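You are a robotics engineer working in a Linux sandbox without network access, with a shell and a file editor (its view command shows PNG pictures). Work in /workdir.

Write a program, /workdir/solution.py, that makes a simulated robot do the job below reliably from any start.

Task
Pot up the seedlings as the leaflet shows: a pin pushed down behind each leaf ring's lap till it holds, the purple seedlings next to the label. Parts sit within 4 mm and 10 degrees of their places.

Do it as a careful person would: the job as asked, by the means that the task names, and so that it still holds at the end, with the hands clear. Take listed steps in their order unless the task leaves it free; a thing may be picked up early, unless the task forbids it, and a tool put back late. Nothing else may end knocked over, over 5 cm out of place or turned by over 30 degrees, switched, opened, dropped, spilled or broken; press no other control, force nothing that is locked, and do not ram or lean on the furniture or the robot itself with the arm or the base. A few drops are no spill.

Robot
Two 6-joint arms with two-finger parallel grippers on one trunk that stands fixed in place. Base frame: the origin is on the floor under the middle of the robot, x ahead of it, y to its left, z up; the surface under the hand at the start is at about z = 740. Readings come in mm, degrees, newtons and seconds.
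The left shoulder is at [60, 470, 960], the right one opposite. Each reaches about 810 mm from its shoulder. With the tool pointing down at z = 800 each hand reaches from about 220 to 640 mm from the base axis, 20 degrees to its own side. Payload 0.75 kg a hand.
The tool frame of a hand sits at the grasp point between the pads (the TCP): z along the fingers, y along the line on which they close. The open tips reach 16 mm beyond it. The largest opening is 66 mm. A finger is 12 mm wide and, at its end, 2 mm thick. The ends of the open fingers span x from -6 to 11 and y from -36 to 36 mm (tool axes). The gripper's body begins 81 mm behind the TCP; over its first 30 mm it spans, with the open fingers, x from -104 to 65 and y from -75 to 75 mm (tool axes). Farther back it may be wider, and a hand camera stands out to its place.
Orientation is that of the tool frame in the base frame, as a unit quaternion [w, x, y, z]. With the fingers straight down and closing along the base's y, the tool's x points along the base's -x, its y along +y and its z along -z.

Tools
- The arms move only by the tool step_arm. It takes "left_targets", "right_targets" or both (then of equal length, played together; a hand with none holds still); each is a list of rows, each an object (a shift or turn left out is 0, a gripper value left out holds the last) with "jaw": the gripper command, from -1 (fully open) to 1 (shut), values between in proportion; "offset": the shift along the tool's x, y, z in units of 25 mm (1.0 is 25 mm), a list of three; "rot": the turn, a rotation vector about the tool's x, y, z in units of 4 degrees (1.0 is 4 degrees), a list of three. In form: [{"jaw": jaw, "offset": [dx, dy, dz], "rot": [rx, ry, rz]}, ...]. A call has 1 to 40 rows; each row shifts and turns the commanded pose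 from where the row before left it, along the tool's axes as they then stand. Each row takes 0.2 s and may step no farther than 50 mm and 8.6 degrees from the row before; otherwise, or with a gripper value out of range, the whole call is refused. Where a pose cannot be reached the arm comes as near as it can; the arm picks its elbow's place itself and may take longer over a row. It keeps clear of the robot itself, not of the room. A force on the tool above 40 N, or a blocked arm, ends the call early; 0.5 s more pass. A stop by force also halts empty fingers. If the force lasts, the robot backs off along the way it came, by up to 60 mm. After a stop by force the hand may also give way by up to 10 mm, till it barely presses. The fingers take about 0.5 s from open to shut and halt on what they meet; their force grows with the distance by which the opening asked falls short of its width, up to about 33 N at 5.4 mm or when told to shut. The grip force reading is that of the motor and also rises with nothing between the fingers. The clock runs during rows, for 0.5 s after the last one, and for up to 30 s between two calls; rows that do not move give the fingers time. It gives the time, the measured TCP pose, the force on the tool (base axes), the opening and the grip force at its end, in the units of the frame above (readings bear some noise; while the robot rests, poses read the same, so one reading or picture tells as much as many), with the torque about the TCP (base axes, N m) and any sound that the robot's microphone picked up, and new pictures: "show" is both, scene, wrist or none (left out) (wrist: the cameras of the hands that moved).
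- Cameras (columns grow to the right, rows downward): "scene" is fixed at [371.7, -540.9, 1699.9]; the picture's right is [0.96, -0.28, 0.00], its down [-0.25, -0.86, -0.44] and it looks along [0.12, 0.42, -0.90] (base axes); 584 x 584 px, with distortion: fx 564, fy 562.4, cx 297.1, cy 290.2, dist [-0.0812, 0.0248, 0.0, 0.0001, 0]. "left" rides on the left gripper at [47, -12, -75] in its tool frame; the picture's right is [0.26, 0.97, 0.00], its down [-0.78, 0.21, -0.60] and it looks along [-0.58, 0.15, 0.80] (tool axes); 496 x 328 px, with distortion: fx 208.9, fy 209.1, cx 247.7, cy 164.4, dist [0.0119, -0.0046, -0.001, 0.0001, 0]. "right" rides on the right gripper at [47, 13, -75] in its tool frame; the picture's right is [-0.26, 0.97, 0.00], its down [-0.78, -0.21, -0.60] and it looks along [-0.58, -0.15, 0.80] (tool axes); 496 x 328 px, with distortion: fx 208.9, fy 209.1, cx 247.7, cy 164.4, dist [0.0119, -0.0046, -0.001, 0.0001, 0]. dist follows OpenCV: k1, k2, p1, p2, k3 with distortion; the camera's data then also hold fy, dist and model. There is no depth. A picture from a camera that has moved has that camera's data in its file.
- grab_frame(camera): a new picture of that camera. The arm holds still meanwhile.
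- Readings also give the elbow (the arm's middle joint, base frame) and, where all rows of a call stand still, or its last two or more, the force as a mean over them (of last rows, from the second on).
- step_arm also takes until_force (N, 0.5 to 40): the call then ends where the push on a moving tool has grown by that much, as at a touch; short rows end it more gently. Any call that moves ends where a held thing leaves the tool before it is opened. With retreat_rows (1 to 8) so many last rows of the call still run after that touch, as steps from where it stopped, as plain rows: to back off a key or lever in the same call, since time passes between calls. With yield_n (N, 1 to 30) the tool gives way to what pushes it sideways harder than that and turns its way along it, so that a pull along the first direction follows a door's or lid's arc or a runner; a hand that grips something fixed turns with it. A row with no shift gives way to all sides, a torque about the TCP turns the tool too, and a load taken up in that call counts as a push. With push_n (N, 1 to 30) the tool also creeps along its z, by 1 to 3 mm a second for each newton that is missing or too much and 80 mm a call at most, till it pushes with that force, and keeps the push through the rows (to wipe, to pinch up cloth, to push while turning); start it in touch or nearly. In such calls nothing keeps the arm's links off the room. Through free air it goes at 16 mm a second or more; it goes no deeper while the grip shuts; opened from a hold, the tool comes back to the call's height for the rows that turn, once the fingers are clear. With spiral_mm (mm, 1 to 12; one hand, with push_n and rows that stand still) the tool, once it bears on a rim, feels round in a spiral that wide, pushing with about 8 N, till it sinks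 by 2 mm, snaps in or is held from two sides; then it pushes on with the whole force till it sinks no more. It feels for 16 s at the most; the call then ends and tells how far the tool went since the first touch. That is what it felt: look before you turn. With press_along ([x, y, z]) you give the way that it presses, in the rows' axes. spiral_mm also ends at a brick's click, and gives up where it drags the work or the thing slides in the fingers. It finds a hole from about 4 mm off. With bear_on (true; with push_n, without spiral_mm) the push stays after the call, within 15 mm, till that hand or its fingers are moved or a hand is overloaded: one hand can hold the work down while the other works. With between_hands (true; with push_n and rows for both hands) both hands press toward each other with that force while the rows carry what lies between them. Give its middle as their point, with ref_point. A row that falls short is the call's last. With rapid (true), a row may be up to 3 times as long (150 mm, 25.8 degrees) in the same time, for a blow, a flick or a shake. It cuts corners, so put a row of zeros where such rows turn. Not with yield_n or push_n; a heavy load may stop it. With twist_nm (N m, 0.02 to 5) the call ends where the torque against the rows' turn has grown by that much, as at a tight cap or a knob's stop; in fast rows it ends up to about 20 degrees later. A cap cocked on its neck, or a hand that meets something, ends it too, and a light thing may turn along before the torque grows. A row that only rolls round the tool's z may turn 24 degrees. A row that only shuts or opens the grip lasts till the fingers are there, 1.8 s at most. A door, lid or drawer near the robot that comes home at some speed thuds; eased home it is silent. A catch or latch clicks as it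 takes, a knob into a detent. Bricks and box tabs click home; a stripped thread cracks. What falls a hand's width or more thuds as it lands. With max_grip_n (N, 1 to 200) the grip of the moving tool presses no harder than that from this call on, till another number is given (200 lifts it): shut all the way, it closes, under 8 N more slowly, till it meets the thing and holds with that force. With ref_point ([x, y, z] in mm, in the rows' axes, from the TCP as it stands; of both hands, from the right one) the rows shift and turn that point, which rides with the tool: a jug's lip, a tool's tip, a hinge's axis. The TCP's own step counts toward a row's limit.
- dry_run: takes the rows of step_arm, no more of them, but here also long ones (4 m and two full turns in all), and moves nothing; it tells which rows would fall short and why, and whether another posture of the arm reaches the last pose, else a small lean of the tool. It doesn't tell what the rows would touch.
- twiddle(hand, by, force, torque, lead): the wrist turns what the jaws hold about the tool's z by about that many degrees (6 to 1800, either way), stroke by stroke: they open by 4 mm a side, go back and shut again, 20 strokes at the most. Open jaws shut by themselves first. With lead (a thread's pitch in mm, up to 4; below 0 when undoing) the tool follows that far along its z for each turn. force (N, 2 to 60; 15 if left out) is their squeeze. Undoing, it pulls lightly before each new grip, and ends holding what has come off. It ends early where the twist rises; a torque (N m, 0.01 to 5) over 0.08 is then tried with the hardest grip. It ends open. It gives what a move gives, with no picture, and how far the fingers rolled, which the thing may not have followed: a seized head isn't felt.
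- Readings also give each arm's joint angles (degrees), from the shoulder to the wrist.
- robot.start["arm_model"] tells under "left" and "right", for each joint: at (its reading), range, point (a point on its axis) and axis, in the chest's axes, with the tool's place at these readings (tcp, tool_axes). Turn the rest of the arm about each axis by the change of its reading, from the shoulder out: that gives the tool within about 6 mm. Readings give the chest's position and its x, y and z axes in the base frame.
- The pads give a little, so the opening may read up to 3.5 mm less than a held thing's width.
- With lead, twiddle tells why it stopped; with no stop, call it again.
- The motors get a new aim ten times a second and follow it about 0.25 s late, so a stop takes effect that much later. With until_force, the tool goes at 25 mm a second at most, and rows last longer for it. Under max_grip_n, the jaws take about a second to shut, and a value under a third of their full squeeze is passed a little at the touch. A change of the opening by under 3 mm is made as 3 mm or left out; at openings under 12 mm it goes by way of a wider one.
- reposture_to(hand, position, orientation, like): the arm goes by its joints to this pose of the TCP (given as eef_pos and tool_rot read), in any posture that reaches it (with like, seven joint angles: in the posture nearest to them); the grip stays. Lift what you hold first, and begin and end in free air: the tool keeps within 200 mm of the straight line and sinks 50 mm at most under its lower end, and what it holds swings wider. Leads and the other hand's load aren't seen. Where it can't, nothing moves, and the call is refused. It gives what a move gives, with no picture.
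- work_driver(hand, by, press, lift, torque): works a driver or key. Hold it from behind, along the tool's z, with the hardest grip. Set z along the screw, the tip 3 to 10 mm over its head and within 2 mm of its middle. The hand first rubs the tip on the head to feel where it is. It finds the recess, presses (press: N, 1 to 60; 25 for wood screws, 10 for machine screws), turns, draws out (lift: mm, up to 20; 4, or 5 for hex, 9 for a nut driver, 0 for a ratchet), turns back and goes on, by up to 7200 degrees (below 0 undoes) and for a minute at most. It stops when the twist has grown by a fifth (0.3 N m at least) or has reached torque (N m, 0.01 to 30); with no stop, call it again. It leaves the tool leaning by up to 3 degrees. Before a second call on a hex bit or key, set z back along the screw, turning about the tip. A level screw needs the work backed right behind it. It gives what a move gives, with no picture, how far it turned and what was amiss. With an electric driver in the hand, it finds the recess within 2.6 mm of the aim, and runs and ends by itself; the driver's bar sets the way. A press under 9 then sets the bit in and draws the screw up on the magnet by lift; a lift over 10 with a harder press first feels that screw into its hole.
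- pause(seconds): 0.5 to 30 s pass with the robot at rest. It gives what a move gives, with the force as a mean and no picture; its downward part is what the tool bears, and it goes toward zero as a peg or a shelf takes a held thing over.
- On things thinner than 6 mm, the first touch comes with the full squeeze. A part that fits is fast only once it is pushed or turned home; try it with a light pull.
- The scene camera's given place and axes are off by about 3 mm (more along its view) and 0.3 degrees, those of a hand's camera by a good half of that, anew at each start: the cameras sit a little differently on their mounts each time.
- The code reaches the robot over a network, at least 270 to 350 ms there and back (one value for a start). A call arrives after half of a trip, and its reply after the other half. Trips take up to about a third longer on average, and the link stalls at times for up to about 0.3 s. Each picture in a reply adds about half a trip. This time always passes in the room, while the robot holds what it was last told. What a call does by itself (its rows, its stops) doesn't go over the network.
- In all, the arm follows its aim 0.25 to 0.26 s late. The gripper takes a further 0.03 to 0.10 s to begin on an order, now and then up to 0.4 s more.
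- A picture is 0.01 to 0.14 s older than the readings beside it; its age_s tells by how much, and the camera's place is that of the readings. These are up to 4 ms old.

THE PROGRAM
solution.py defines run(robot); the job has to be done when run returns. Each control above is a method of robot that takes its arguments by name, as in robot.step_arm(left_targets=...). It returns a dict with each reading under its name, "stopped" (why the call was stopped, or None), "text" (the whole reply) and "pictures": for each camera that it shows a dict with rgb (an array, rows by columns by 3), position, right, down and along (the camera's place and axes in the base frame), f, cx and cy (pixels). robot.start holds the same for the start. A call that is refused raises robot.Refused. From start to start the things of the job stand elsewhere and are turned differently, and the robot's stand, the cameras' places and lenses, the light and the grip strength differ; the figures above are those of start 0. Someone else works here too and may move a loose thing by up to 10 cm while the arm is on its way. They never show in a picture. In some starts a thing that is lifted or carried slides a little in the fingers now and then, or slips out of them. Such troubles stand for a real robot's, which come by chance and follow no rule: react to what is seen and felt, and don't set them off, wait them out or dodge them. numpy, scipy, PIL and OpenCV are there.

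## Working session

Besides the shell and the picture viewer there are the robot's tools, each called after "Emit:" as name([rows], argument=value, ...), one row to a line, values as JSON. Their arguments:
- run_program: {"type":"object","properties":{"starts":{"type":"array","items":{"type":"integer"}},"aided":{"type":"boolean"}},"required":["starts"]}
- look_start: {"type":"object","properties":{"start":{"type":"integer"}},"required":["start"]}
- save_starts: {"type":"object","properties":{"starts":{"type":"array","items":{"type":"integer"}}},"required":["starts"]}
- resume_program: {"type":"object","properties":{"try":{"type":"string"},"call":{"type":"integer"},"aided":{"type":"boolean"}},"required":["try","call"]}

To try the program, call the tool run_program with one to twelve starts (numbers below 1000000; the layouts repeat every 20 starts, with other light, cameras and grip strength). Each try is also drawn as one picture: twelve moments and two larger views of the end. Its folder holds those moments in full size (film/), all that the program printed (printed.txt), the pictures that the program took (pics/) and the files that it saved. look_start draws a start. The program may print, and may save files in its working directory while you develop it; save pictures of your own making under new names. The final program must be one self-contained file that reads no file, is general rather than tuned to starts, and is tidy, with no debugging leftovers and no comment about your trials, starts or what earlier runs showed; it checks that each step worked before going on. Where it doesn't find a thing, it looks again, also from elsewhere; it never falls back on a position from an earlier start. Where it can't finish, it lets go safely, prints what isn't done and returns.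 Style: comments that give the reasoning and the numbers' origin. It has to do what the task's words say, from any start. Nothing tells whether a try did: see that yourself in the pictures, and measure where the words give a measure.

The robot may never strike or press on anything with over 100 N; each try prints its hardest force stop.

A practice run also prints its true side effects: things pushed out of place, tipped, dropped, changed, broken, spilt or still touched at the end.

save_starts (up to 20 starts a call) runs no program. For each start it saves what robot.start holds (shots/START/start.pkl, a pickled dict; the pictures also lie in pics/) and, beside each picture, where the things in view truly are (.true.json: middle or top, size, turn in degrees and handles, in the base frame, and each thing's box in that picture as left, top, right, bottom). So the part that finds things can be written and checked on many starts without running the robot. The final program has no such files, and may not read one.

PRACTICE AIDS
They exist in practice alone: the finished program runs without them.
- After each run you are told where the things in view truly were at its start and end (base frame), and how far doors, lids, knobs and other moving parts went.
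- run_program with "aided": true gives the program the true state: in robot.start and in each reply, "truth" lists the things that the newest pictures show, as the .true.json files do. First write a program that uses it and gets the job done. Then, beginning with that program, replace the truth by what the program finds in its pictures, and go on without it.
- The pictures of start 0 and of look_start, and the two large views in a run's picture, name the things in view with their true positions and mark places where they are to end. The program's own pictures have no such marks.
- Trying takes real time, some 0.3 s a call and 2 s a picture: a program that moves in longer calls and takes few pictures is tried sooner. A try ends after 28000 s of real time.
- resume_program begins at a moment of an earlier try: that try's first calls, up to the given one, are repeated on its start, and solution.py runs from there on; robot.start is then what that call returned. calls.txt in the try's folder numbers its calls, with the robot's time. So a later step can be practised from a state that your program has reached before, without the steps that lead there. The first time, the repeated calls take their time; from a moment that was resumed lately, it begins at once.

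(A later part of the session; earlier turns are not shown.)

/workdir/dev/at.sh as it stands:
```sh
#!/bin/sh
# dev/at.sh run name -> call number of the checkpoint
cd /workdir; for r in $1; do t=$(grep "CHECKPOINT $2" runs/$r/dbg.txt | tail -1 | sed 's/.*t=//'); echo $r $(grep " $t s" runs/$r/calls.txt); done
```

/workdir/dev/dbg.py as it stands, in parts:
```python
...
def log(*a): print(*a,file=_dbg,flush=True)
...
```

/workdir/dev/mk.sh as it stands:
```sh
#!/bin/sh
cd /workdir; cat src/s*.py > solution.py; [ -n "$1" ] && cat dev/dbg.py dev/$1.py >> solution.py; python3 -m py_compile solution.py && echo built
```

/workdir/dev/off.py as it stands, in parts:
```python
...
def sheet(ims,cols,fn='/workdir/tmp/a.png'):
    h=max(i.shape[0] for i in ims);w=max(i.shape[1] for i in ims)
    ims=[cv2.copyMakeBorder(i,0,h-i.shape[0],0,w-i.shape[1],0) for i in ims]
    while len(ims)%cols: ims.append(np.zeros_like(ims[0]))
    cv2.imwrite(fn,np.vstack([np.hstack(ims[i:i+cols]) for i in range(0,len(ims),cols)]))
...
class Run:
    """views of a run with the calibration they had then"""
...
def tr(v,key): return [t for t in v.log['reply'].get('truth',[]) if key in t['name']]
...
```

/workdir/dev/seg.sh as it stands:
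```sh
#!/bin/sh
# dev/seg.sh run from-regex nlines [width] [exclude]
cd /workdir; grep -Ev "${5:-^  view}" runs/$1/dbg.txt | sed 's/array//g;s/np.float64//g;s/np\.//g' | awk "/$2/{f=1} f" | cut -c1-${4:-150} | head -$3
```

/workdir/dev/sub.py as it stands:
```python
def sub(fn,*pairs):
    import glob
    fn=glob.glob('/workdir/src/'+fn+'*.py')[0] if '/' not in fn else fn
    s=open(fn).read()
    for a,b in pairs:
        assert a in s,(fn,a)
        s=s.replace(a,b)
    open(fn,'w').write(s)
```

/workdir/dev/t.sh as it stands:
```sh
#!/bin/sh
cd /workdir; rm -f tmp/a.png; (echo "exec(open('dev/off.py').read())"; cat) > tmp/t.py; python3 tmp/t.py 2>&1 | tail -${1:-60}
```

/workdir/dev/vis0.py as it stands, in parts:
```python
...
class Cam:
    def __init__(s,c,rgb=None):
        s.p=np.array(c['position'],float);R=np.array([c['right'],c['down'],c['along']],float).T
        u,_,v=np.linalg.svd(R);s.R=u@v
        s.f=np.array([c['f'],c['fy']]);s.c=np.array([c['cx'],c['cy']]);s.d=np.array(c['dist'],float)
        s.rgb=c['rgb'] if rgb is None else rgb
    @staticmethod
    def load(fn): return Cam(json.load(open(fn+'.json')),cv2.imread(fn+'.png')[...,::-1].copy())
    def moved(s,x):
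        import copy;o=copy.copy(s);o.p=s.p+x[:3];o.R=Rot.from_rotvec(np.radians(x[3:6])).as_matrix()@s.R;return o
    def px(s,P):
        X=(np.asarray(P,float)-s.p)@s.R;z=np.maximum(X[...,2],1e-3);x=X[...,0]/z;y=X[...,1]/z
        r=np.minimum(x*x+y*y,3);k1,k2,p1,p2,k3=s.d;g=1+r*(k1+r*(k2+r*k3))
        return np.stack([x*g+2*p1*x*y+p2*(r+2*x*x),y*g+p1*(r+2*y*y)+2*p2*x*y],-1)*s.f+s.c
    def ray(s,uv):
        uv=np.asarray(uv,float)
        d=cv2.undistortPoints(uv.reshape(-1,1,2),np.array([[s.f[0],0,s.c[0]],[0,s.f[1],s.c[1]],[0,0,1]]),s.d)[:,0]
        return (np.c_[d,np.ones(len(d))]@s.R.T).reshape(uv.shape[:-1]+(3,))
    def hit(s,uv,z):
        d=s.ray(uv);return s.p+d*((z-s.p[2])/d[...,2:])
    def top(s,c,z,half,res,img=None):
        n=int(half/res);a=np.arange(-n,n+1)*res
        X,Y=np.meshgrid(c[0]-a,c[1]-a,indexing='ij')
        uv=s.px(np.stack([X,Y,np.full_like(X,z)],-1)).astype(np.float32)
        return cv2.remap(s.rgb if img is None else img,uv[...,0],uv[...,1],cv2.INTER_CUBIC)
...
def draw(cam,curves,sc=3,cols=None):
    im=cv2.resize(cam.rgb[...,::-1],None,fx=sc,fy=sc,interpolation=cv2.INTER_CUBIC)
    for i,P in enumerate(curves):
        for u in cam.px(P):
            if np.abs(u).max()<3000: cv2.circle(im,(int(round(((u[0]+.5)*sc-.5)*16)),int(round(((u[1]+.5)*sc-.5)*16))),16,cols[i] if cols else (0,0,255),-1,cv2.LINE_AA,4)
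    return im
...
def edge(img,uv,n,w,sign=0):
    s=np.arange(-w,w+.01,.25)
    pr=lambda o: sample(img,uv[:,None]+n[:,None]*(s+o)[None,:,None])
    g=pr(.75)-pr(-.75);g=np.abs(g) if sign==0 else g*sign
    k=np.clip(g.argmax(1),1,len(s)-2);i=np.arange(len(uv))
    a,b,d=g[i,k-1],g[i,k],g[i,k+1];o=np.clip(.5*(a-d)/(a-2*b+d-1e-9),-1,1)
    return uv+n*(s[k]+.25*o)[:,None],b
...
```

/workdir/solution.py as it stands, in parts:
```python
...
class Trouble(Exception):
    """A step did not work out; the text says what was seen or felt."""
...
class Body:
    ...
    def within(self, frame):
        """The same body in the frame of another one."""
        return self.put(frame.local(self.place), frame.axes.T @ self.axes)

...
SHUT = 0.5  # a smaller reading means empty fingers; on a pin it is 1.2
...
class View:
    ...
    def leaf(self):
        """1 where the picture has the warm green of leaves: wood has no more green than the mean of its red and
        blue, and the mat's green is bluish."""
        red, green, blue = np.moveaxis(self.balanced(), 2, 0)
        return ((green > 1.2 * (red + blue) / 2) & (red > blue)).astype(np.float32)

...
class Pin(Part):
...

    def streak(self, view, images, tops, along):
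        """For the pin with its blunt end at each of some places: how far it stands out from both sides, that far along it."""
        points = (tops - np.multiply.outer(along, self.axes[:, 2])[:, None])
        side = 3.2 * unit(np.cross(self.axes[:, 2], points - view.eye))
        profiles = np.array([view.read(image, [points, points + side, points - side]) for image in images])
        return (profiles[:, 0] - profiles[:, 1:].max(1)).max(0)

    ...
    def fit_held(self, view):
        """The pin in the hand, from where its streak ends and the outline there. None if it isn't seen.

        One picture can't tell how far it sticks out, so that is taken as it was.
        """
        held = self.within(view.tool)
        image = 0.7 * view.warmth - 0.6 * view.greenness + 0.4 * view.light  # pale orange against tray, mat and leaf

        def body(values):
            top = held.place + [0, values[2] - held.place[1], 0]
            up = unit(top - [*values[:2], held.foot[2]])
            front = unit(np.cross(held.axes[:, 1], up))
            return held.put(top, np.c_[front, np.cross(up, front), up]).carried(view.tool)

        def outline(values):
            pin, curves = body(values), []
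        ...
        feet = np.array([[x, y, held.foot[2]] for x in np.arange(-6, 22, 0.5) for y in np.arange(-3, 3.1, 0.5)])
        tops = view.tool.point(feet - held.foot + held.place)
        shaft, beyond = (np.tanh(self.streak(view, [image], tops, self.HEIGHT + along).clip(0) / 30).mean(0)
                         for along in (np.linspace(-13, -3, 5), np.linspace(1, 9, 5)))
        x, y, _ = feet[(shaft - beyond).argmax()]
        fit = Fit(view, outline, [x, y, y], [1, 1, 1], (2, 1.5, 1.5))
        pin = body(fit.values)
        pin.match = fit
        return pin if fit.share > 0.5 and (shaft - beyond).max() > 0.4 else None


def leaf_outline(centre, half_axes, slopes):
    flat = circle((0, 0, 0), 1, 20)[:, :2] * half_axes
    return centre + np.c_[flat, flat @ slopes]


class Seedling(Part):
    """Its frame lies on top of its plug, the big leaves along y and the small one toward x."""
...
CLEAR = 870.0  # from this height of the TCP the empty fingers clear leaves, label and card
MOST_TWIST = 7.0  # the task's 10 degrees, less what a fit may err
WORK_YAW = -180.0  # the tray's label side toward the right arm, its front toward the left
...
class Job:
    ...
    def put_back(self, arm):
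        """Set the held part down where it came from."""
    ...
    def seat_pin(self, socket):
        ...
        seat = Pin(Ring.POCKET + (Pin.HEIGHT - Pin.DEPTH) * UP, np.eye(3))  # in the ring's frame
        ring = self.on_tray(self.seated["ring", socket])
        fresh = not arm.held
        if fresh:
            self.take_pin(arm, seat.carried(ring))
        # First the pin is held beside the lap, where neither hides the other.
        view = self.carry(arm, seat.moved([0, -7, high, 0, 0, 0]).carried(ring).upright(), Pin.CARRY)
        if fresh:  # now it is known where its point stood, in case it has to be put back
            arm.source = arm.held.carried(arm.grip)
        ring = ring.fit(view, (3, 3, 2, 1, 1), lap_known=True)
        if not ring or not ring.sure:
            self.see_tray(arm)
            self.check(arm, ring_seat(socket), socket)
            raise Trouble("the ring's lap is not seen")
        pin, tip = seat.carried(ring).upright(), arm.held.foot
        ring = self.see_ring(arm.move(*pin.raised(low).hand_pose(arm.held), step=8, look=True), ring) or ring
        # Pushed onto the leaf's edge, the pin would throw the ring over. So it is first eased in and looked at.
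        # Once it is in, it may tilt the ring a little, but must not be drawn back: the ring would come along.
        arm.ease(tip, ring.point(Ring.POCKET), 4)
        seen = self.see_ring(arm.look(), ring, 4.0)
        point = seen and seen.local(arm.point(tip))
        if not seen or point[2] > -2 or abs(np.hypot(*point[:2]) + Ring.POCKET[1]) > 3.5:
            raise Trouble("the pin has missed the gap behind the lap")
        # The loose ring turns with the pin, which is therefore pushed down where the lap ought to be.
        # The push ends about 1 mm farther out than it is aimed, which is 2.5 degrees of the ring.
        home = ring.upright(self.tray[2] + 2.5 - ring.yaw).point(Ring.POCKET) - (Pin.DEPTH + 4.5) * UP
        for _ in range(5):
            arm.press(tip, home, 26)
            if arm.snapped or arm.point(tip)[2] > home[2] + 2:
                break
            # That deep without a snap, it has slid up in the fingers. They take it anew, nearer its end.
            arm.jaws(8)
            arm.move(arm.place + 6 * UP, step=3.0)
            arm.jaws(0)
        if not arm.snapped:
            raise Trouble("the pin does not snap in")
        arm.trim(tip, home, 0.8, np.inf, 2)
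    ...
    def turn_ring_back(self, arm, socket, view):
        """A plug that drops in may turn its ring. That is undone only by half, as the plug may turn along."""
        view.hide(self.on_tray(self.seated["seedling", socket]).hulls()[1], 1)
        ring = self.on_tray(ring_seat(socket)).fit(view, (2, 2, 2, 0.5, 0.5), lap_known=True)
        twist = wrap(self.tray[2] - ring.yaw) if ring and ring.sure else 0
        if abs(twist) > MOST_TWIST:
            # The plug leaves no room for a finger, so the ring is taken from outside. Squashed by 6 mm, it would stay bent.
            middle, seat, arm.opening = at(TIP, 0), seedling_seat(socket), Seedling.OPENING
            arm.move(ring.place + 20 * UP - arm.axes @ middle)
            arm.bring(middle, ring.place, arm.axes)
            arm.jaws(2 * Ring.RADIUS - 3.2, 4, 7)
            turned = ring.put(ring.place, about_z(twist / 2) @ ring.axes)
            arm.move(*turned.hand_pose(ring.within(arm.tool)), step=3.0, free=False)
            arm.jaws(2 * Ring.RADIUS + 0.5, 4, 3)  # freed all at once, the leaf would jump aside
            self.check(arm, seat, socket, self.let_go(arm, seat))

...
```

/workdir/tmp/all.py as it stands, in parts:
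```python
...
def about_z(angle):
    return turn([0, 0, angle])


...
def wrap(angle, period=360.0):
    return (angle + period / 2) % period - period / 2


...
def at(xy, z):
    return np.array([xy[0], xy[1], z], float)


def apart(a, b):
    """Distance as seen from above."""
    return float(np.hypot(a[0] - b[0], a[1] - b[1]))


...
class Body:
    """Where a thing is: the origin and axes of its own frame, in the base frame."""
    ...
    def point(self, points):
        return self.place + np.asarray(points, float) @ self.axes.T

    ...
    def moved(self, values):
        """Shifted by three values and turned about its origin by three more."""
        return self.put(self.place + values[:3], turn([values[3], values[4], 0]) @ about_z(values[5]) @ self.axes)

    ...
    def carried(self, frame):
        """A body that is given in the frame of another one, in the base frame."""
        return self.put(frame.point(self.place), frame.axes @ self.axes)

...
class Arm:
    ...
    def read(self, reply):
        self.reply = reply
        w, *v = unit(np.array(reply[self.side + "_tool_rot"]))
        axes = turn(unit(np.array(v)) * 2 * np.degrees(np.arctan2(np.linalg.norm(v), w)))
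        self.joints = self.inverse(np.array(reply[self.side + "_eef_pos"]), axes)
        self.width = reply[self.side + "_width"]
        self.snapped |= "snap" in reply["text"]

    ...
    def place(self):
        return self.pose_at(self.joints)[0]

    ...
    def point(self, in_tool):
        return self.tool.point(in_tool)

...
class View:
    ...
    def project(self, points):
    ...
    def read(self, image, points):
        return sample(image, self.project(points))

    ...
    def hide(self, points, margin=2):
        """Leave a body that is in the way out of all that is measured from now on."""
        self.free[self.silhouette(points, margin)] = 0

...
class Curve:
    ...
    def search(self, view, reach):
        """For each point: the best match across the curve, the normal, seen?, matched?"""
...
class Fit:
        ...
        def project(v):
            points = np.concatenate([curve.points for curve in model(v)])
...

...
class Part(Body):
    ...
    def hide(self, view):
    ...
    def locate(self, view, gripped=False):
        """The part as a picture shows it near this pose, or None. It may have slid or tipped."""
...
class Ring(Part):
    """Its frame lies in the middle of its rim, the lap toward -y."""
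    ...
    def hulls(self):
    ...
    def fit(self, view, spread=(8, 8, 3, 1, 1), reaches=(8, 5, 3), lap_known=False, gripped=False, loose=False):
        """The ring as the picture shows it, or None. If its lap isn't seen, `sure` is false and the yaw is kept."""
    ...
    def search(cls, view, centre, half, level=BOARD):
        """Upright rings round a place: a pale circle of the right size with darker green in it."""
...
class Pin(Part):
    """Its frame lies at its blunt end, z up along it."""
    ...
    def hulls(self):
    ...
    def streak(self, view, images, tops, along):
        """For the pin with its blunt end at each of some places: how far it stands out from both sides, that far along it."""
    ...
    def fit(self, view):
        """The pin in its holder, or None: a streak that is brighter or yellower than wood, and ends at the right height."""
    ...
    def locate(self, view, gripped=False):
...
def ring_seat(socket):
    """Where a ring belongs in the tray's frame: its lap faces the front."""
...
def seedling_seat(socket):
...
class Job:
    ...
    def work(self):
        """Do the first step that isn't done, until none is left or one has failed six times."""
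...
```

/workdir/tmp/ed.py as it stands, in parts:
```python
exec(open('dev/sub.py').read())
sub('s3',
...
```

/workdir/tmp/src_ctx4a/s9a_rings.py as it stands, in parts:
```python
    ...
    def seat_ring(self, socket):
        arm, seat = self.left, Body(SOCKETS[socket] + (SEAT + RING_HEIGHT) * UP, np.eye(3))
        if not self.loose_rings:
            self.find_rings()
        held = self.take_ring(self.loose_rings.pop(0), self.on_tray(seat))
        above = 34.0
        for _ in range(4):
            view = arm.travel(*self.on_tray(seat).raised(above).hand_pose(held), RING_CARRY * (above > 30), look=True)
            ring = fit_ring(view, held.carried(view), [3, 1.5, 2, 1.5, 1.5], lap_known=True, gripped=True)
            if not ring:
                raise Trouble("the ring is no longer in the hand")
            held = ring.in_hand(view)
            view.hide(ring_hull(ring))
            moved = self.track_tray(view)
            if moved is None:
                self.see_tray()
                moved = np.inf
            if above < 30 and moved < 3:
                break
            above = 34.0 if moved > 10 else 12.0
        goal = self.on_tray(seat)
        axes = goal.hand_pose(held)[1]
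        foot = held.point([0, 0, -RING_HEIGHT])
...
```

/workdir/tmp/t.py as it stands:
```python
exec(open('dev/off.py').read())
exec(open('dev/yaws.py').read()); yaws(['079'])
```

```bash
cd /workdir && dev/t.sh 60 <<'E'
R=Run('079_start97');v=R[118]
tray=np.array([389.3,70.7,-178.7]);T=Body(at(tray,0),about_z(tray[2]))
s=seedling_seat(2).carried(T).locate(v);v.hide(s.hulls()[1],1)
r0=ring_seat(2).carried(T);r=r0.fit(v,(2,2,2,.5,.5),lap_known=True)
print(r and (r.place,r.yaw,r.sure))
ims=[draw(v,r and r.match,[r0.point(Ring.LAP)],4,(170,60,330,220),1.3,118)]
R=Run('079_start90')
for n in 95,96,97,98,99:
    v=R[n];print(n,[(t['centre'],t.get('size')) for t in tr(v,'pin')])
    ims.append(draw(v,None,[],4,(170,100,330,260),1.3,n))
sheet([cv2.resize(i,None,fx=.75,fy=.75) for i in ims],3)
E
```

```text
(array([459.3 ,  46.98, 788.39]), np.float64(-176.45725390212732), np.True_)
95 [([443.0, 217.0, 768.0], [3.0, 3.0, 40.0])]
96 [([337.0, 25.0, 786.0], [3.0, 3.0, 40.0]), ([332.0, 101.0, 848.0], [3.0, 3.0, 40.0])]
97 [([337.0, 25.0, 786.0], [3.0, 3.0, 40.0]), ([332.0, 90.0, 825.0], [3.0, 3.0, 40.0])]
98 [([337.0, 25.0, 786.0], [3.0, 3.0, 40.0]), ([332.0, 92.0, 812.0], [3.0, 3.0, 40.0])]
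99 [([337.0, 25.0, 786.0], [3.0, 3.0, 40.0]), ([314.0, 100.0, 755.0], [3.0, 3.0, 40.0])]
```

View /workdir/tmp/a.png

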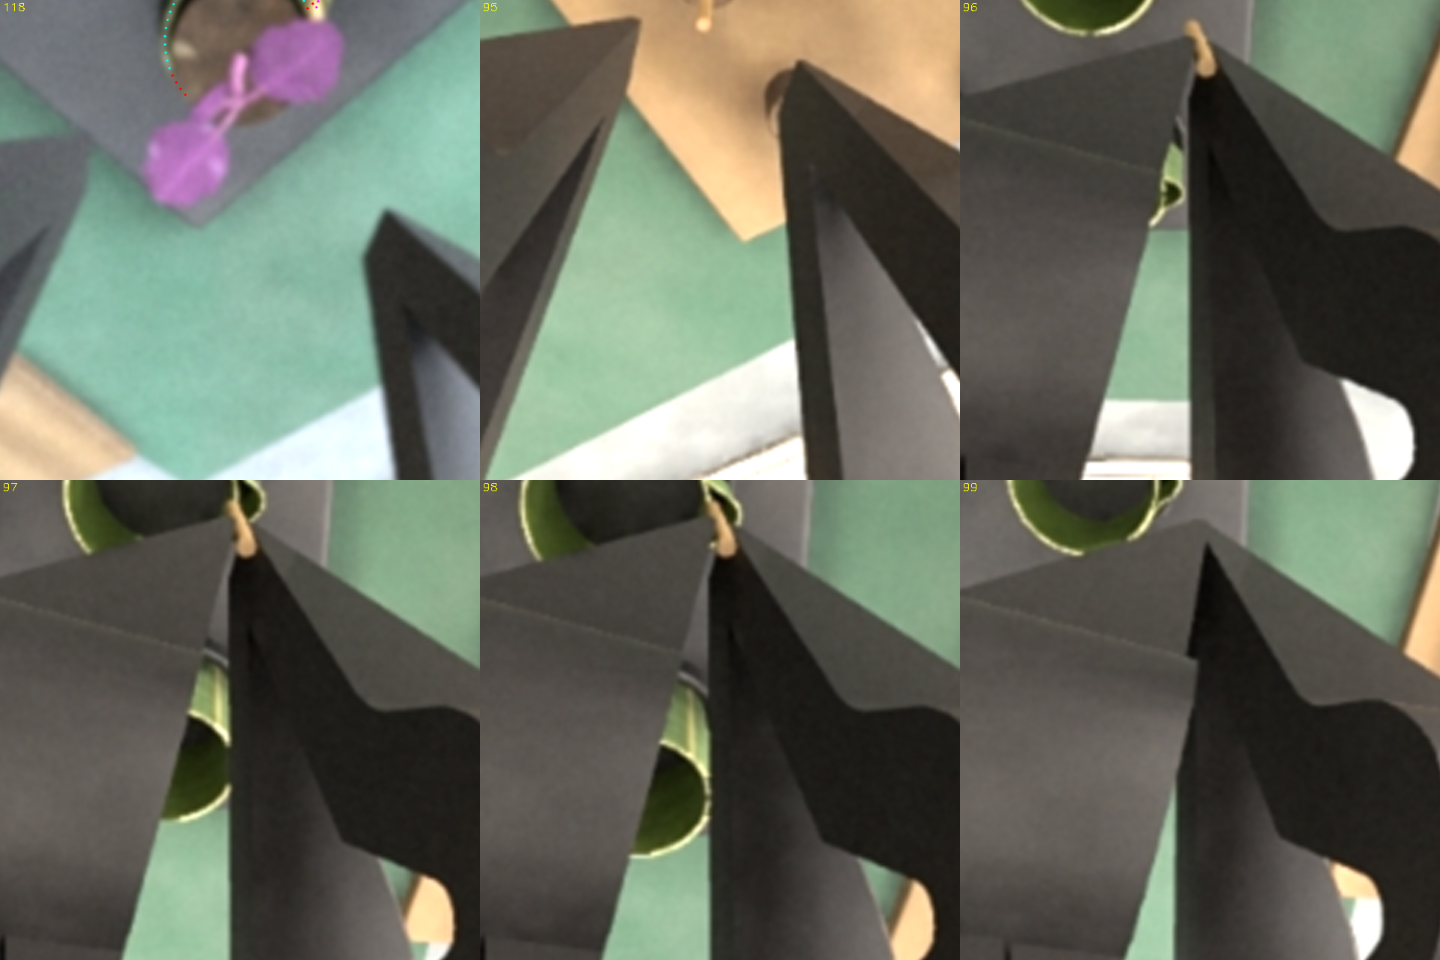

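```bash
cd /workdir && python3 - <<'E'
import re,glob,numpy as np
rows=[]
for d in sorted(sum((glob.glob('runs/%s_*'%p) for p in ('059','066','070','079')),[])):
    t=open(d+'/dbg.txt').read().replace('array','').replace('np.','')
    for seg in re.split(r'\n(?=## )',t):
        if not seg.startswith('## pin'): continue
        m=re.findall(r"take \('pin'.*'true', \(\[(.*?)\], .*?, (\d+)\), 'lean (\d+)', 'w', (.*?)\)",seg)
        c=re.search(r"carry \(\(\[(.*?)\]\), \(\[(.*?)\]\), 'sh (.*?)'",seg)
        if not m or not c: continue
        f=lambda s:[float(x) for x in s.split(',')]
        m=m[-1]
        fail=re.search(r'FAILED.*',seg)
        rows.append((d[5:],seg[3:8],f(m[0])[2]-768,int(m[1]),int(m[2]),f(c[1]),f(c[2]),float(c[3]),seg.count('\npress'),fail and fail[0][12:40]))
print(len(rows))
z=np.array([r[2] for r in rows]);print(np.unique(z,return_counts=True))
y=np.array([r[5][1] for r in rows]);print('y',np.percentile(y,[0,1,5,50,95,99,100]))
print('tiltx',np.percentile([r[6][0] for r in rows],[0,1,5,50,95,99,100]),'tilty',np.percentile([r[6][1] for r in rows],[0,1,5,50,95,99,100]),'sh',np.percentile([r[7] for r in rows],[0,1,5,25,50]))
for r in rows:
    if abs(r[2])>=2 or r[9] or abs(r[5][1])>1.3 or r[8]>1 or abs(r[6][1])>8: print(*r)
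E
```

```text
215
(array([0., 1., 2., 8.]), array([209,   4,   1,   1]))
y [-0.7 -0.5 -0.3  0.3  0.7  1.   3. ]
tiltx [-2.    -1.488 -0.33   0.7    1.8    2.486  3.2  ] tilty [-9.    -2.446  0.27   4.     6.03   6.786  8.9  ] sh [0.62 0.72 0.72 0.78 0.94]
066_start75 pin 2 0.0 7 0 [4.0, -0.3, 5.8] [2.6, 8.9, 0.3] 0.75 1 None
066_start78 pin 1 2.0 2 1 [6.0, 0.4, 9.4] [0.4, 0.2, -0.1] 0.81 1 None
066_start83 pin 3 0.0 2 0 [4.4, 0.3, 6.8] [0.3, 1.9, 0.0] 1.0 1  the pin does not snap in
070_start85 pin 0 0.0 3 0 [4.9, 0.2, 8.6] [0.7, 2.7, 0.1] 0.94 1  the ring sits 1.6 mm and 8 
070_start92 pin 2 0.0 3 6 [3.1, 0.2, 7.4] [0.8, 4.5, 0.1] 0.75 1  the ring sits 1.5 mm and 7 
070_start93 pin 2 0.0 3 12 [4.5, 0.3, 8.2] [1.1, 2.5, 0.2] 1.0 0  the pin has missed the gap 
079_start85 pin 0 0.0 2 0 [3.5, -0.3, 8.1] [2.1, 5.3, 0.2] 0.78 0  the pin has missed the gap 
079_start90 pin 4 8.0 14 0 [3.3, 3.0, 7.9] [-2.0, -9.0, -0.1] 0.62 5  the pin does not snap in
079_start95 pin 1 0.0 2 1 [4.3, 0.5, 7.6] [0.8, 3.8, -0.1] 1.0 0  the pin has missed the gap 
079_start97 pin 0 0.0 3 0 [3.0, 0.5, 5.9] [0.7, 6.0, -0.2] 1.0 0  the pin has missed the gap 
```

```bash
cd /workdir && dev/seg.sh 079_start85 '## pin 0' 34 170 ' trim|view'; echo; dev/seg.sh 079_start95 '## pin 1' 30 170 ' trim|view'; echo; dev/seg.sh 079_start97 '## pin 0' 30 170 ' trim|view'
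```

```text
## pin 0 t=445
see_board [495.58 390.89  -0.59]
take ('pin', 'at', (([387.2, 306.5, 790.4]), 148.4, 0.0), 'true', ([387.0, 312.0, 768.0], -180.0, 2), 'lean 0', 'w', 1.4)
carry (([ 3.5, -0.3,  8.1]), ([2.1, 5.3, 0.2]), 'sh 0.78', 'w', 1.4)
see_ring ((([369.1,  82.4, 787.9]), -176.7, 0.5), True_, 'tip in ring', ([ -2.3, -20.6,   7.7]))
  bear z 794.3 load 1.2 [0.2 0.1 8.9] lag 0.5 F 3.3 w 1.4
  bear z 793.1 load 1.2 [-0.2  0.5  7.8] lag 0.5 F 4.2 w 1.4
  bear z 791.7 load 1.2 [0.  0.4 6.4] lag 0.3 F 3.3 w 1.4
  bear z 789.6 load 1.2 [-0.9  1.4  4.3] lag 1.3 F 2.8 w 1.4
  bear z 789.1 load 1.2 [0.6 0.1 3.8] lag 0.9 F 6.1 w 1.4
  bear z 789.1 load 1.9 [1.  0.  3.7] lag 1.8 F 7.8 w 1.4
  bear z 788.7 load 2.5 [ 0.3 -0.2  3.3] lag 2.2 F 7.6 w 1.4
ease [ 0.6 -0.6  0.6]
see_ring ((([368.6,  82.7, 788. ]), -176.7, 1.5), False, 'tip in ring', ([ -1. , -20. ,   1.2]))
FAILED pin 0 the pin has missed the gap behind the lap
## pin 0 t=496
carry (([3.5, 0.5, 8.1]), ([-1. ,  0.2,  0.1]), 'sh 0.84', 'w', 1.4)
see_ring ((([367.8,  82.8, 788.2]), -176.6, 0.4), False, 'tip in ring', ([  0.5, -20.8,   7. ]))
  bear z 791.9 load 1.2 [-2.3  1.8  6.3] lag -0.9 F 1.1 w 1.4
  bear z 790.3 load 1.2 [-0.2  1.   4.8] lag 0.2 F 2.2 w 1.4
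  bear z 789.9 load 1.2 [-0.2  0.8  4.4] lag 1.0 F 2.9 w 1.4
  bear z 786.0 load 1.9 [-1.5  2.   0.5] lag -0.2 F 0.7 w 1.4
  bear z 784.2 load 1.9 [-0.2  0.6 -1.3] lag 0.7 F 3.4 w 1.4
ease [ 0.1  0.2 -4. ]
see_ring ((([368. ,  82.7, 788.1]), -176.6, 0.4), False_, 'tip in ring', ([  0.1, -21.3,  -4. ]))
  bear z 783.0 load 1.5 [ 0.5  0.4 20.2] lag 0.5 F 3.0 w 1.4
  bear z 778.5 load 2.1 [-1.7  3.5 15.8] lag 0.2 F 2.3 w 1.4
  bear z 775.6 load 1.7 [-0.6  1.7 12.9] lag 0.2 F 3.2 w 1.4
  bear z 774.1 load 1.7 [-0.   0.5 11.4] lag 0.8 F 4.9 w 1.4
  bear z 772.0 load 2.4 [-0.8  1.3  9.3] lag 1.6 F 3.9 w 1.4
  bear z 768.8 load 3.4 [-0.7  1.6  6.1] lag 1.3 F 5.5 w 1.4
 SOUND  0.0, 0.0002], [0.0, 1.0, 0.0], [-0.0002, 0.0, 1.0]] heard: snap
  bear z 767.2 load 3.1 [-0.7  1.5  4.5] lag 2.2 F 9.7 w 1.4
press (True, ([-0.4,  1.2,  5.5]))

## pin 1 t=472
take ('pin', 'at', (([371.4, 266.9, 788.9]), 142.2, 0.0), 'true', ([368.0, 272.0, 768.0], 179.0, 2), 'lean 1', 'w', 1.3)
carry (([4.3, 0.5, 7.6]), ([ 0.8,  3.8, -0.1]), 'sh 1.00', 'w', 1.3)
see_ring ((([386.8,  42. , 788.5]), -177.7, 0.7), False, 'tip in ring', ([  0.2, -22.6,   8.6]))
  bear z 794.3 load 1.2 [0.1 0.5 8.6] lag -0.1 F 1.2 w 1.3
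  bear z 790.9 load 1.2 [0.1 1.1 5.2] lag -0.6 F 1.9 w 1.3
  bear z 788.7 load 1.2 [ 1.5 -1.6  3.1] lag 0.5 F 3.7 w 1.3
  bear z 789.0 load 1.2 [ 1.7 -2.4  3.4] lag 1.2 F 3.9 w 1.3
  bear z 788.5 load 1.9 [ 0.6 -0.2  2.8] lag 1.6 F 6.6 w 1.3
  bear z 788.4 load 2.5 [ 0.6 -0.2  2.7] lag 2.5 F 7.5 w 1.3
ease [ 0.9 -0.5  0. ]
see_ring ((([385.2,  44.6, 789. ]), -177.7, 4.0), True_, 'tip in ring', ([ -2.3, -17.7,   0.6]))
FAILED pin 1 the pin has missed the gap behind the lap
## pin 1 t=519
carry (([4.3, 0.4, 7.6]), ([ 0. , -0.1, -0. ]), 'sh 1.00', 'w', 1.3)
see_ring ((([384.6,  42.4, 788.8]), -178.5, 0.8), False, 'tip in ring', ([  0.2, -21.2,   7.3]))
  bear z 795.1 load 1.2 [0.2 0.1 9.1] lag 0.8 F 3.7 w 1.3
  bear z 793.7 load 1.2 [ 0.3 -0.1  7.7] lag 0.5 F 2.6 w 1.3
  bear z 791.2 load 1.2 [ 0.1 -0.1  5.2] lag -0.2 F 2.7 w 1.3
  bear z 789.5 load 1.2 [0.1 0.5 3.5] lag 0.4 F 3.3 w 1.3
  bear z 788.6 load 1.2 [ 0.1 -0.2  2.6] lag 0.7 F 3.1 w 1.3
  bear z 787.1 load 1.2 [ 0.3 -0.4  1.1] lag 0.4 F 3.3 w 1.3
  bear z 783.8 load 1.2 [-0.3  0.6 -2.2] lag -0.3 F 3.2 w 1.3
ease [-0.1  0.2 -4.9]
see_ring ((([384.6,  42.8, 788.7]), -178.5, 1.0), False_, 'tip in ring', ([ -0. , -20.8,  -4.9]))
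  bear z 780.0 load 1.5 [-0.9  1.2 16.7] lag -0.5 F 2.6 w 1.3
  bear z 775.5 load 1.5 [-1.2  1.  12.1] lag -0.9 F 3.8 w 1.3
  bear z 773.3 load 1.5 [ 0.  -0.4 10. ] lag 0.5 F 3.2 w 1.3
  bear z 770.6 load 2.1 [0.6 0.1 7.2] lag 0.8 F 4.6 w 1.3
 SOUND  [[1.0, 0.0, 0.0], [0.0, 1.0, 0.0], [0.0, 0.0, 1.0]] heard: snap

## pin 0 t=462
see_board [428.43 361.82   2.95]
take ('pin', 'at', (([324. , 271.3, 790.4]), 137.9, 0.0), 'true', ([320.0, 271.0, 768.0], -176.0, 3), 'lean 0', 'w', 1.4)
carry (([3. , 0.5, 5.9]), ([ 0.7,  6. , -0.2]), 'sh 1.00', 'w', 1.4)
see_ring ((([318.6,  43.9, 788.1]), -178.2, 0.4), False, 'tip in ring', ([  0.1, -21.1,   7.8]))
  bear z 794.5 load 1.2 [0.3 0.1 9.1] lag 0.3 F 2.9 w 1.4
  bear z 792.7 load 1.2 [0.2 0.4 7.3] lag 0.3 F 3.6 w 1.4
  bear z 791.7 load 1.2 [0.6 0.  6.3] lag 0.6 F 3.1 w 1.4
  bear z 791.1 load 1.2 [ 0.6 -0.1  5.7] lag 0.9 F 2.4 w 1.4
  bear z 788.6 load 1.9 [ 1.  -0.7  3.2] lag 0.3 F 3.0 w 1.4
  bear z 788.4 load 1.9 [ 0.8 -0.7  3. ] lag 1.4 F 6.6 w 1.4
  bear z 788.4 load 2.5 [0.2 0.3 3. ] lag 2.3 F 7.5 w 1.4
  bear z 788.4 load 3.1 [0.4 0.1 3. ] lag 3.5 F 8.8 w 1.4
ease [ 0.7 -0.3  0.3]
see_ring ((([318.2,  45. , 787.9]), -178.2, 3.5), True_, 'tip in ring', ([ -1. , -19.6,   1.7]))
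FAILED pin 0 the pin has missed the gap behind the lap
## pin 0 t=506
carry (([3. , 0.6, 5.9]), ([-0.3,  0.2,  0.2]), 'sh 1.00', 'w', 1.4)
see_ring ((([318.5,  42.7, 787.2]), -175.4, 0.2), False, 'tip in ring', ([ -0.6, -22.1,   9.5]))
  bear z 793.4 load 1.2 [-0.7  1.6  8.9] lag -0.8 F 2.6 w 1.4
  bear z 791.3 load 1.2 [-0.3  0.8  6.8] lag 1.2 F 3.2 w 1.4
  bear z 787.0 load 1.2 [0.1 0.8 2.5] lag -1.3 F 1.6 w 1.4
  bear z 785.0 load 1.2 [-0.3 -0.   0.5] lag -0.3 F 2.9 w 1.4
  bear z 783.3 load 1.2 [-0.1  0.4 -1.2] lag 0.4 F 2.6 w 1.4
  bear z 782.1 load 1.2 [-0.1  0.3 -2.4] lag 0.5 F 2.8 w 1.4
ease [ 0.1 -0.1 -5.1]
see_ring ((([318.9,  42.6, 787.6]), -175.4, 0.1), False_, 'tip in ring', ([  0.3, -21.1,  -5.6]))
  bear z 781.0 load 1.5 [-0.3  0.  19.3] lag 1.4 F 4.9 w 1.4
  bear z 777.5 load 3.2 [-1.2  1.8 15.8] lag 1.5 F 3.2 w 1.4
  bear z 772.8 load 3.3 [-1.6  2.3 11.1] lag 0.6 F 4.5 w 1.4
```

```bash
cd /workdir && dev/t.sh 60 <<'E'
import re,glob,pickle
for p in '066','070','079':
  for d in sorted(glob.glob('runs/%s_*'%p)):
    t=open(d+'/dbg.txt').read().replace('array','').replace('np.','')
    L=pickle.load(open(d+'/log.pkl','rb'))['log'];o=[]
    for m in re.finditer(r"view (\d+) _follow/seat_pin/work.*\nsee_ring .*'tip in ring', \(\[(.*?)\]",t):
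        T=[x for x in L[int(m[1])]['reply']['truth'] if 'pin' in x['name'] and x['centre'][2]>800]
        if T: o.append(T[0]['centre'][2]-808-float(m[2].split(',')[2]))
    b=re.search(r"take \('pin', 'at', \(\(\[(.*?)\]",t)
    print(d[5:],b and b[1].split(',')[2],np.round(o,1))
E
```

```text
066_start74  789.4 [-0.9 -1.5 -0.8 -0.9 -1.   0.2]
066_start75  789.8 [-1.5 -0.6 -1.5 -1.1 -0.2 -0.3]
066_start76  787.9 [-0.2 -1.1  0.4 -0.1 -0.5 -1.1]
066_start77  789.8 [-0.9 -0.9 -1.3 -0.4  0.9  0.6]
066_start78  789.3 [-0.6  1.5 -1.4 -1.8 -2.9 -2.5]
066_start79  788.7 [-0.1 -2.5 -0.8 -2.  -1.6 -3. ]
066_start80  789.  [-1.1 -0.8  0.2 -0.6 -0.4 -0.7]
066_start81  789.3 [-0.7 -0.2 -0.8 -0.6 -1.6 -0.9]
066_start82  789.5 [ 0.3 -0.1  0.1 -0.7 -0.5 -1. ]
066_start83  789.  [-0.4 -0.2 -0.3 -0.6]
070_start84 None []
070_start85  790.2 [-2.  -1.8 -2.1 -0.9 -1.9 -0.8]
070_start86  788.7 [-1.4 -1.   0.3 -0.7  0.8  0.2]
070_start87  789.1 [-0.9 -0.4 -0.3 -0.8 -0.1  0.2]
070_start88  789.2 [ 0.2 -1.  -0.5 -0.3 -0.7 -1.2]
070_start89  788.1 [ 0.3  0.8 -0.8 -0.4  0.1 -1.1]
070_start90  787.9 [-0.5 -0.6  0.4 -0.3 -0.7]
070_start91  790.6 [-1.5 -0.6 -1.1 -0.9 -1.1 -1.5]
070_start92  788.6 [-0.2  0.1 -0.2  0.  -0.1 -1.5]
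070_start93  789.7 [-0.4 -0.2 -0.9 -0.6 -1.  -1.3 -1.7]
079_start84  789.6 [-0.4  0.1 -0.9 -0.5 -1.3 -1.6]
079_start85  790.4 [-1.7 -1.  -1.5 -1.4 -0.8 -0.7 -0.2]
079_start87  789.5 [-0.9 -1.  -0.8 -0.6 -0.4 -0.9]
079_start90  788.  [-0.6 -0.2 -0.8 -0.4  8.7]
079_start94  788.6 [-0.4 -0.3 -0.4 -0.6 -0.7 -0.8]
079_start95  788.9 [-0.4 -0.6 -0.3 -0.8 -0.7 -0.9  0.1]
079_start96  788.5 [-0.2  0.2 -0.9 -0.8 -0.6 -1.6]
079_start97  790.4 [-0.8 -1.5 -0.5 -1.2  0.2 -0.3  0. ]
079_start98  789.3 [-0.4 -0.9 -1.  -1.5 -1.8 -1.5]
079_start99  788.6 [ 0.4  0.  -0.6 -0.7 -1.2 -1.2]
```

```bash
cd /workdir && cat > dev/laps.py <<'E'
import re,glob,pickle
def lapviews(pats):
  for p in pats:
    for d in sorted(glob.glob('runs/%s_*'%p)):
      t=open(d+'/dbg.txt').read().replace('array','').replace('np.','');R=None
      for seg in re.split(r'\n(?=## )',t):
        if not seg.startswith('## seedling'): continue
        k=int(seg.split()[2]);m=re.search(r"view (\d+) _follow/let_go/seat_seedling",seg)
        tt=re.findall(r"track_tray \(.*?\(\[(.*?)\]",seg)
        if not m or not tt: continue
        R=R or Run(d[5:]);v=R[int(m[1])];tray=np.array(eval(tt[-1]));T=Body(at(tray,0),about_z(tray[2]))
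        s=seedling_seat(k).carried(T).locate(v);r0=ring_seat(k).carried(T)
        tru=[x for x in tr(v,'ring') if apart(x['centre'],r0.place)<20];tt=tr(v,'tray')
        if s and tru and tt: yield d[5:],k,v,s,r0,wrap(tru[0]['yaw']-tt[0]['yaw'])
E
dev/t.sh 70 <<'E'
exec(open('dev/laps.py').read());E=[];ims=[];N=0
for d,k,v,s,r0,y in lapviews(['066','070','079']):
    v.hide(s.hulls()[1],1);r=r0.fit(v,(2,2,2,.5,.5),lap_known=True);N+=1
    e=wrap(r.yaw-r0.yaw-y) if r and r.sure else None
    if e is not None: E.append(e)
    if e is None or abs(e)>3.5:
        print(d,k,v.n,y,r and r.sure,e)
        u=v.project(r0.point(Ring.POCKET)[None])[0].astype(int)
        if len(ims)<18: ims.append(draw(v,None,[r0.moved([0,0,0,0,0,y]).point(Ring.LAP)[::4]],5,(u[0]-28,max(u[1]-22,0),u[0]+20,u[1]+26),1.3,'%s %d %s'%(d[:3]+d[-3:],k,e and round(e))))
print(N,len(E),np.mean(E),np.std(E));sheet(ims,6)
E
```

```text
066_start81 4 133 -4.0 None None
070_start86 3 124 0.0 False None
079_start97 1 107 3.0 None None
079_start97 2 118 -10.0 True 12.242746097872697
156 153 0.7480370250624206 1.142730727667655
```

View /workdir/tmp/a.png

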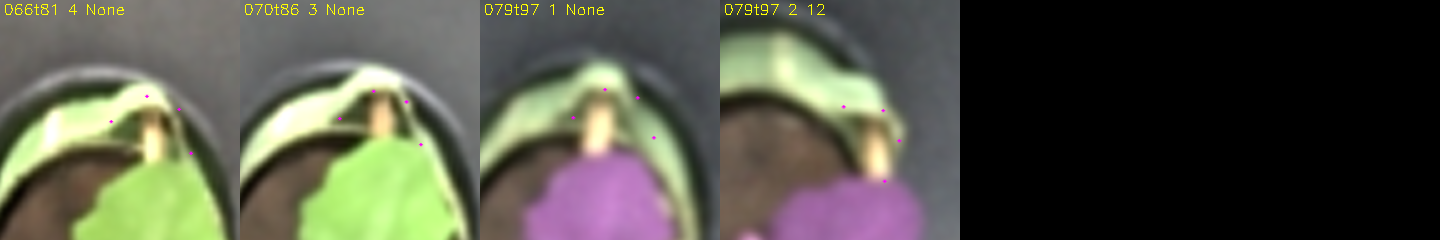

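```bash
cd /workdir && dev/t.sh 70 <<'E'
exec(open('dev/laps.py').read());E=[];N=0
for d,k,v,s,r0,y in lapviews(['059','066','070','079']):
    v.hide(s.hulls()[1],1);r=r0.fit(v,(2,2,2,.5,.5),lap_known=True);N+=1
    e=wrap(r.yaw-r0.yaw-y) if r and r.sure else np.nan
    image=0.7*v.warmth-0.6*v.greenness+0.4*v.light;row=[y,e]
    for c in at(s.place,r0.place[2]),(r or r0).place:
        tw=np.arange(-30,30.1,1.);tops=np.array([c+about_z(r0.yaw+a)@Ring.POCKET for a in tw])
        P=Pin(c,np.eye(3));sc=P.streak(v,[image],tops,np.linspace(-6,0,4)).mean(0)
        row+=[tw[sc.argmax()]-y,sc.max()]
    E.append(row)
    if abs(row[2])>4 or abs(row[4])>4 or not abs(e)<3: print(d,k,np.round(row,1))
E=np.array(E);print(N,np.nanmean(E,0),np.nanstd(E,0),np.nanmin(E,0))
print(E[np.abs(E[:,0])>=6].round(1))
E
```

```text
059_start44 0 [ 1.   0.5  5.  30.5  2.  31.9]
059_start48 0 [ 1.   1.1  5.  24.9  4.  32.2]
059_start48 1 [ 4.   1.7  5.  20.   3.  44.4]
059_start48 3 [ 9.   nan -2.  22.5 -2.  24.7]
059_start54 5 [ 3.   0.9  7.  18.3 15.  18.3]
059_start59 0 [-1.   1.2  6.  44.8  3.  53. ]
059_start61 0 [ 0.   1.2  5.  51.   2.  44.9]
066_start77 4 [ 0.   0.6  7.  61.1  3.  57.4]
066_start79 2 [  1.   -0.8 -15.   15.1   1.   26.3]
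066_start79 3 [-3.   0.8  6.  51.2 -1.  46. ]
066_start79 4 [-2.   0.8  5.  26.8  2.  35. ]
066_start80 5 [ 1.  -0.2  5.  34.5  1.  30.6]
066_start81 4 [-4.   nan  1.  46.3  1.  33.4]
070_start85 0 [-1.   1.1  5.  47.9  4.  62.7]
070_start86 3 [ 0.   nan -1.  43.  -1.  43.6]
070_start91 4 [-2.   1.2  6.  51.   1.  45. ]
079_start97 1 [ 3.   nan  3.  41.8  6.  48.1]
079_start97 2 [-10.   12.2  -2.   49.6  -4.   47.9]
079_start97 4 [-2.   0.9  6.  47.2  1.  36.3]
204 [-0.29  0.77  1.11 37.4   1.3  39.09] [ 2.78  1.06  2.55 14.33  1.8  10.76] [-12.    -1.79 -15.     9.13  -4.    16.21]
[[  9.    nan  -2.   22.5  -2.   24.7]
 [ -8.    1.2  -1.   30.    0.   26. ]
 [  6.    0.    2.   63.1   2.   53.8]
 [  7.   -0.2   2.   57.3   1.   39. ]
 [  6.    0.5  -3.   14.6   2.   29.7]
 [-10.   12.2  -2.   49.6  -4.   47.9]
 [-12.    1.6   4.   41.    1.   44.4]
 [ 13.    0.   -4.   27.8  -1.   32.6]]
```

```bash
cd /workdir && python3 - <<'E'
exec(open('dev/sub.py').read())
sub('s6',
("""    def streak(self, view, images, tops, along):""","""    @staticmethod
    def tint(view):
        \"\"\"An image in which its pale orange is bright against tray, mat and leaf.\"\"\"
        return 0.7 * view.warmth - 0.6 * view.greenness + 0.4 * view.light

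    def streak(self, view, images, tops, along):"""),
("""        held = self.within(view.tool)
        image = 0.7 * view.warmth - 0.6 * view.greenness + 0.4 * view.light  # pale orange against tray, mat and leaf
""","""        held, image = self.within(view.tool), self.tint(view)
"""),
("""        return pin if fit.share > 0.5 and (shaft - beyond).max() > 0.4 else None
""","""        return pin if fit.share > 0.5 and (shaft - beyond).max() > 0.4 else None

    @classmethod
    def bearing_in(cls, ring, view):
        \"\"\"How many degrees from the ring's pocket a pin rises above its rim, to within some 2.\"\"\"
        angles = np.arange(-30, 31)
        mouths = ring.point([about_z(angle) @ ring.POCKET for angle in angles])
        return angles[cls(ring.place, ring.axes).streak(view, [cls.tint(view)], mouths, [0, -2, -4, -6]).mean(0).argmax()]
"""))
sub('s9',
("""        twist = wrap(self.tray[2] - ring.yaw) if ring and ring.sure else 0
""","""        if not ring:
            return
        # The lap tells the turn better than the pin does, but in hard light the pin may be taken for its edge.
        by_pin = Pin.bearing_in(ring, view)
        twist = wrap(self.tray[2] - ring.yaw) - (0 if ring.sure and abs(by_pin) < 7 else by_pin)
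"""),
("""            arm.source = arm.held.carried(arm.grip)
""","""            arm.source = arm.held.carried(arm.grip)
            # If the closing fingers have jolted it up, its length is misjudged, and it seems to lie beside their middle.
            if abs(arm.held.place[1]) > 1.8:
                self.put_back(arm)
                raise Trouble("the pin sits badly in the fingers")
"""),
("""            if arm.snapped or arm.point(tip)[2] > home[2] + 2:""","""            if arm.snapped or arm.point(tip)[2] > home[2] + 2 or arm.width < SHUT:"""))
E
sed -i '1s/.*/UNTIL="pin"/' dev/e20.py; dev/mk.sh e20; sed -i 's/^MOST_TWIST = 7.0/MOST_TWIST = 2.0/' solution.py; dev/at.sh 079_start90 ring
```

```text
built
079_start90 180 529.8 s step_arm
```

Emit:
resume_program(try="079_start90", call=180, aided=true)

```text
start 90: the program ran to its end; ended at 889 s after 185 calls; force stops 0; side effects: none; picture: runs/080_start90/film.png
truly, at the start (base frame, mm): black potting tray middle [408.0, 19.0, 757.0], turned -91.0 degrees; rolled leaf ring middle [282.0, 391.0, 765.0], turned -81.0 degrees; green plug seedling middle [281.0, -239.0, 789.0], turned -83.0 degrees; rolled leaf ring middle [274.0, 316.0, 765.0], turned -136.0 degrees; green plug seedling middle [405.0, -305.0, 789.0], turned -83.0 degrees; rolled leaf ring middle [365.0, 380.0, 765.0], turned -36.0 degrees; green plug seedling middle [287.0, -411.0, 789.0], turned -171.0 degrees; rolled leaf ring middle [356.0, 305.0, 765.0], turned -91.0 degrees; purple plug seedling middle [395.0, -225.0, 789.0], turned -83.0 degrees; rolled leaf ring middle [447.0, 374.0, 765.0], turned -116.0 degrees; purple plug seedling middle [291.0, -319.0, 789.0], turned -83.0 degrees; rolled leaf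 ring middle [439.0, 294.0, 765.0], turned -61.0 degrees; purple plug seedling middle [415.0, -384.0, 789.0], turned -83.0 degrees; yellow row label middle [493.0, -273.0, 789.0], turned -83.0 degrees; palm rib pin middle [268.0, 237.0, 768.0], turned 174.0 degrees; palm rib pin middle [311.0, 232.0, 768.0], turned 174.0 degrees
truly, at the end (base frame, mm): black potting tray middle [338.0, 30.0, 757.0], turned -178.0 degrees; rolled leaf ring middle [406.0, 79.0, 771.0], turned -180.0 degrees; green plug seedling middle [281.0, -239.0, 789.0], turned -83.0 degrees; green plug seedling middle [405.0, -305.0, 789.0], turned -83.0 degrees; rolled leaf ring middle [339.0, 7.0, 771.0], turned -176.0 degrees; green plug seedling middle [287.0, -411.0, 789.0], turned -171.0 degrees; rolled leaf ring middle [268.0, 4.0, 771.0], turned -178.0 degrees; purple plug seedling middle [395.0, -225.0, 789.0], turned -83.0 degrees; rolled leaf ring middle [266.0, 74.0, 771.0], turned -179.0 degrees; purple plug seedling middle [291.0, -319.0, 789.0], turned -83.0 degrees; rolled leaf ring middle [408.0, 8.0, 771.0], turned 180.0 degrees; purple plug seedling middle [415.0, -384.0, 789.0], turned -83.0 degrees; yellow row label middle [493.0, -273.0, 789.0], turned -83.0 degrees; palm rib pin middle [236.0, 29.0, 755.0], turned 21.0 degrees; palm rib pin middle [408.0, 26.0, 786.0], turned -148.0 degrees; palm rib pin middle [406.0, 97.0, 786.0], turned -121.0 degrees
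pin 3: the ring sits 1.2 mm and 6 degrees off
```

```bash
cd /workdir && grep "^check\|^## \|FAILED\|^take\|TROUBLE\|^carry" runs/080_start90/dbg.txt | sed 's/array//g;s/np\.//g' | cut -c1-170
```

```text
## pin 0 t=530
take ('pin', 'at', (([266. , 239.7, 788. ]), 127.2, 0.0), 'true', ([268.0, 237.0, 768.0], 175.0, 3), 'lean 1', 'w', 1.1)
carry (([4.2, 0. , 7.7]), ([ 0.5,  3.9, -0. ]), 'sh 0.91', 'w', 1.1)
check ('ring', 0, (([ 70.4,  26.6, 788.3]), -0.2, 0.4), 'true', ([269.0, 4.0, 771.0], -178.0, 0), 'tray', [([338.0, 29.0, 757.0], -178.0)])
## pin 1 t=601
take ('pin', 'at', (([310.3, 235.4, 788. ]), 132.2, 0.0), 'true', ([312.0, 232.0, 768.0], 174.0, 3), 'lean 0', 'w', 1.3)
carry (([ 4.1, -0. ,  7.1]), ([1.1, 4. , 0.1]), 'sh 0.97', 'w', 1.3)
check ('ring', 1, (([ -0.3,  25.5, 788.1]), 1.9, 0.6), 'true', ([339.0, 7.0, 771.0], -176.0, 0), 'tray', [([338.0, 29.0, 757.0], -178.0)])
## pin 2 t=651
take ('pin', 'at', (([354.1, 231.1, 788. ]), 136.2, 0.0), 'true', ([356.0, 227.0, 768.0], 173.0, 2), 'lean 0', 'w', 1.3)
carry (([ 4.1, -0.1,  7.1]), ([1.3, 3.9, 0.4]), 'sh 0.94', 'w', 1.3)
check TROUBLE the ring sits 1.2 mm and 6 degrees off
FAILED pin 2 the ring sits 1.2 mm and 6 degrees off
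## ring 2 t=709
take ('ring', 'at', (([408.9,  13.9, 788.4]), -172.0, 0.0), 'true', ([408.0, 10.0, 771.0], -175.0, 0), 'lean 4', 'w', 1.5)
check ('ring', 2, (([-69.8,  25.3, 788.3]), -1.8, 0.6), 'true', ([408.0, 8.0, 771.0], 180.0, 0), 'tray', [([338.0, 30.0, 757.0], -178.0)])
## pin 3 t=730
take ('pin', 'at', (([397.9, 227.7, 788. ]), 139.6, 0.0), 'true', ([400.0, 222.0, 768.0], 176.0, 2), 'lean 0', 'w', 1.3)
carry (([ 5.9, -0. ,  7.1]), ([1.3, 3.4, 0.2]), 'sh 0.72', 'w', 1.3)
check ('ring', 3, (([ 70.8, -43.2, 788.4]), -0.4, 0.5), 'true', ([266.0, 74.0, 771.0], -179.0, 0), 'tray', [([338.0, 30.0, 757.0], -178.0)])
## pin 4 t=781
take ('pin', 'at', (([442.7, 223.4, 788. ]), 142.4, 0.0), 'true', ([444.0, 218.0, 768.0], 176.0, 3), 'lean 0', 'w', 1.1)
carry (([5.1, 0.3, 7.6]), ([1.4, 4.9, 0.1]), 'sh 1.00', 'w', 1.3)
check ('ring', 4, (([  1.1, -44.5, 788.1]), -1.4, 0.6), 'true', ([336.0, 77.0, 771.0], 180.0, 0), 'tray', [([338.0, 30.0, 757.0], -178.0)])
## pin 5 t=838
take ('pin', 'at', (([486.5, 220.1, 788. ]), 144.7, 0.0), 'true', ([488.0, 213.0, 768.0], 174.0, 3), 'lean 0', 'w', 1.1)
carry (([3.5, 0. , 6.6]), ([1.3, 4.4, 0. ]), 'sh 0.97', 'w', 1.1)
check ('ring', 5, (([-69.4, -45.1, 787.9]), -0.8, 0.5), 'true', ([406.0, 79.0, 771.0], -180.0, 0), 'tray', [([338.0, 30.0, 757.0], -178.0)])
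```

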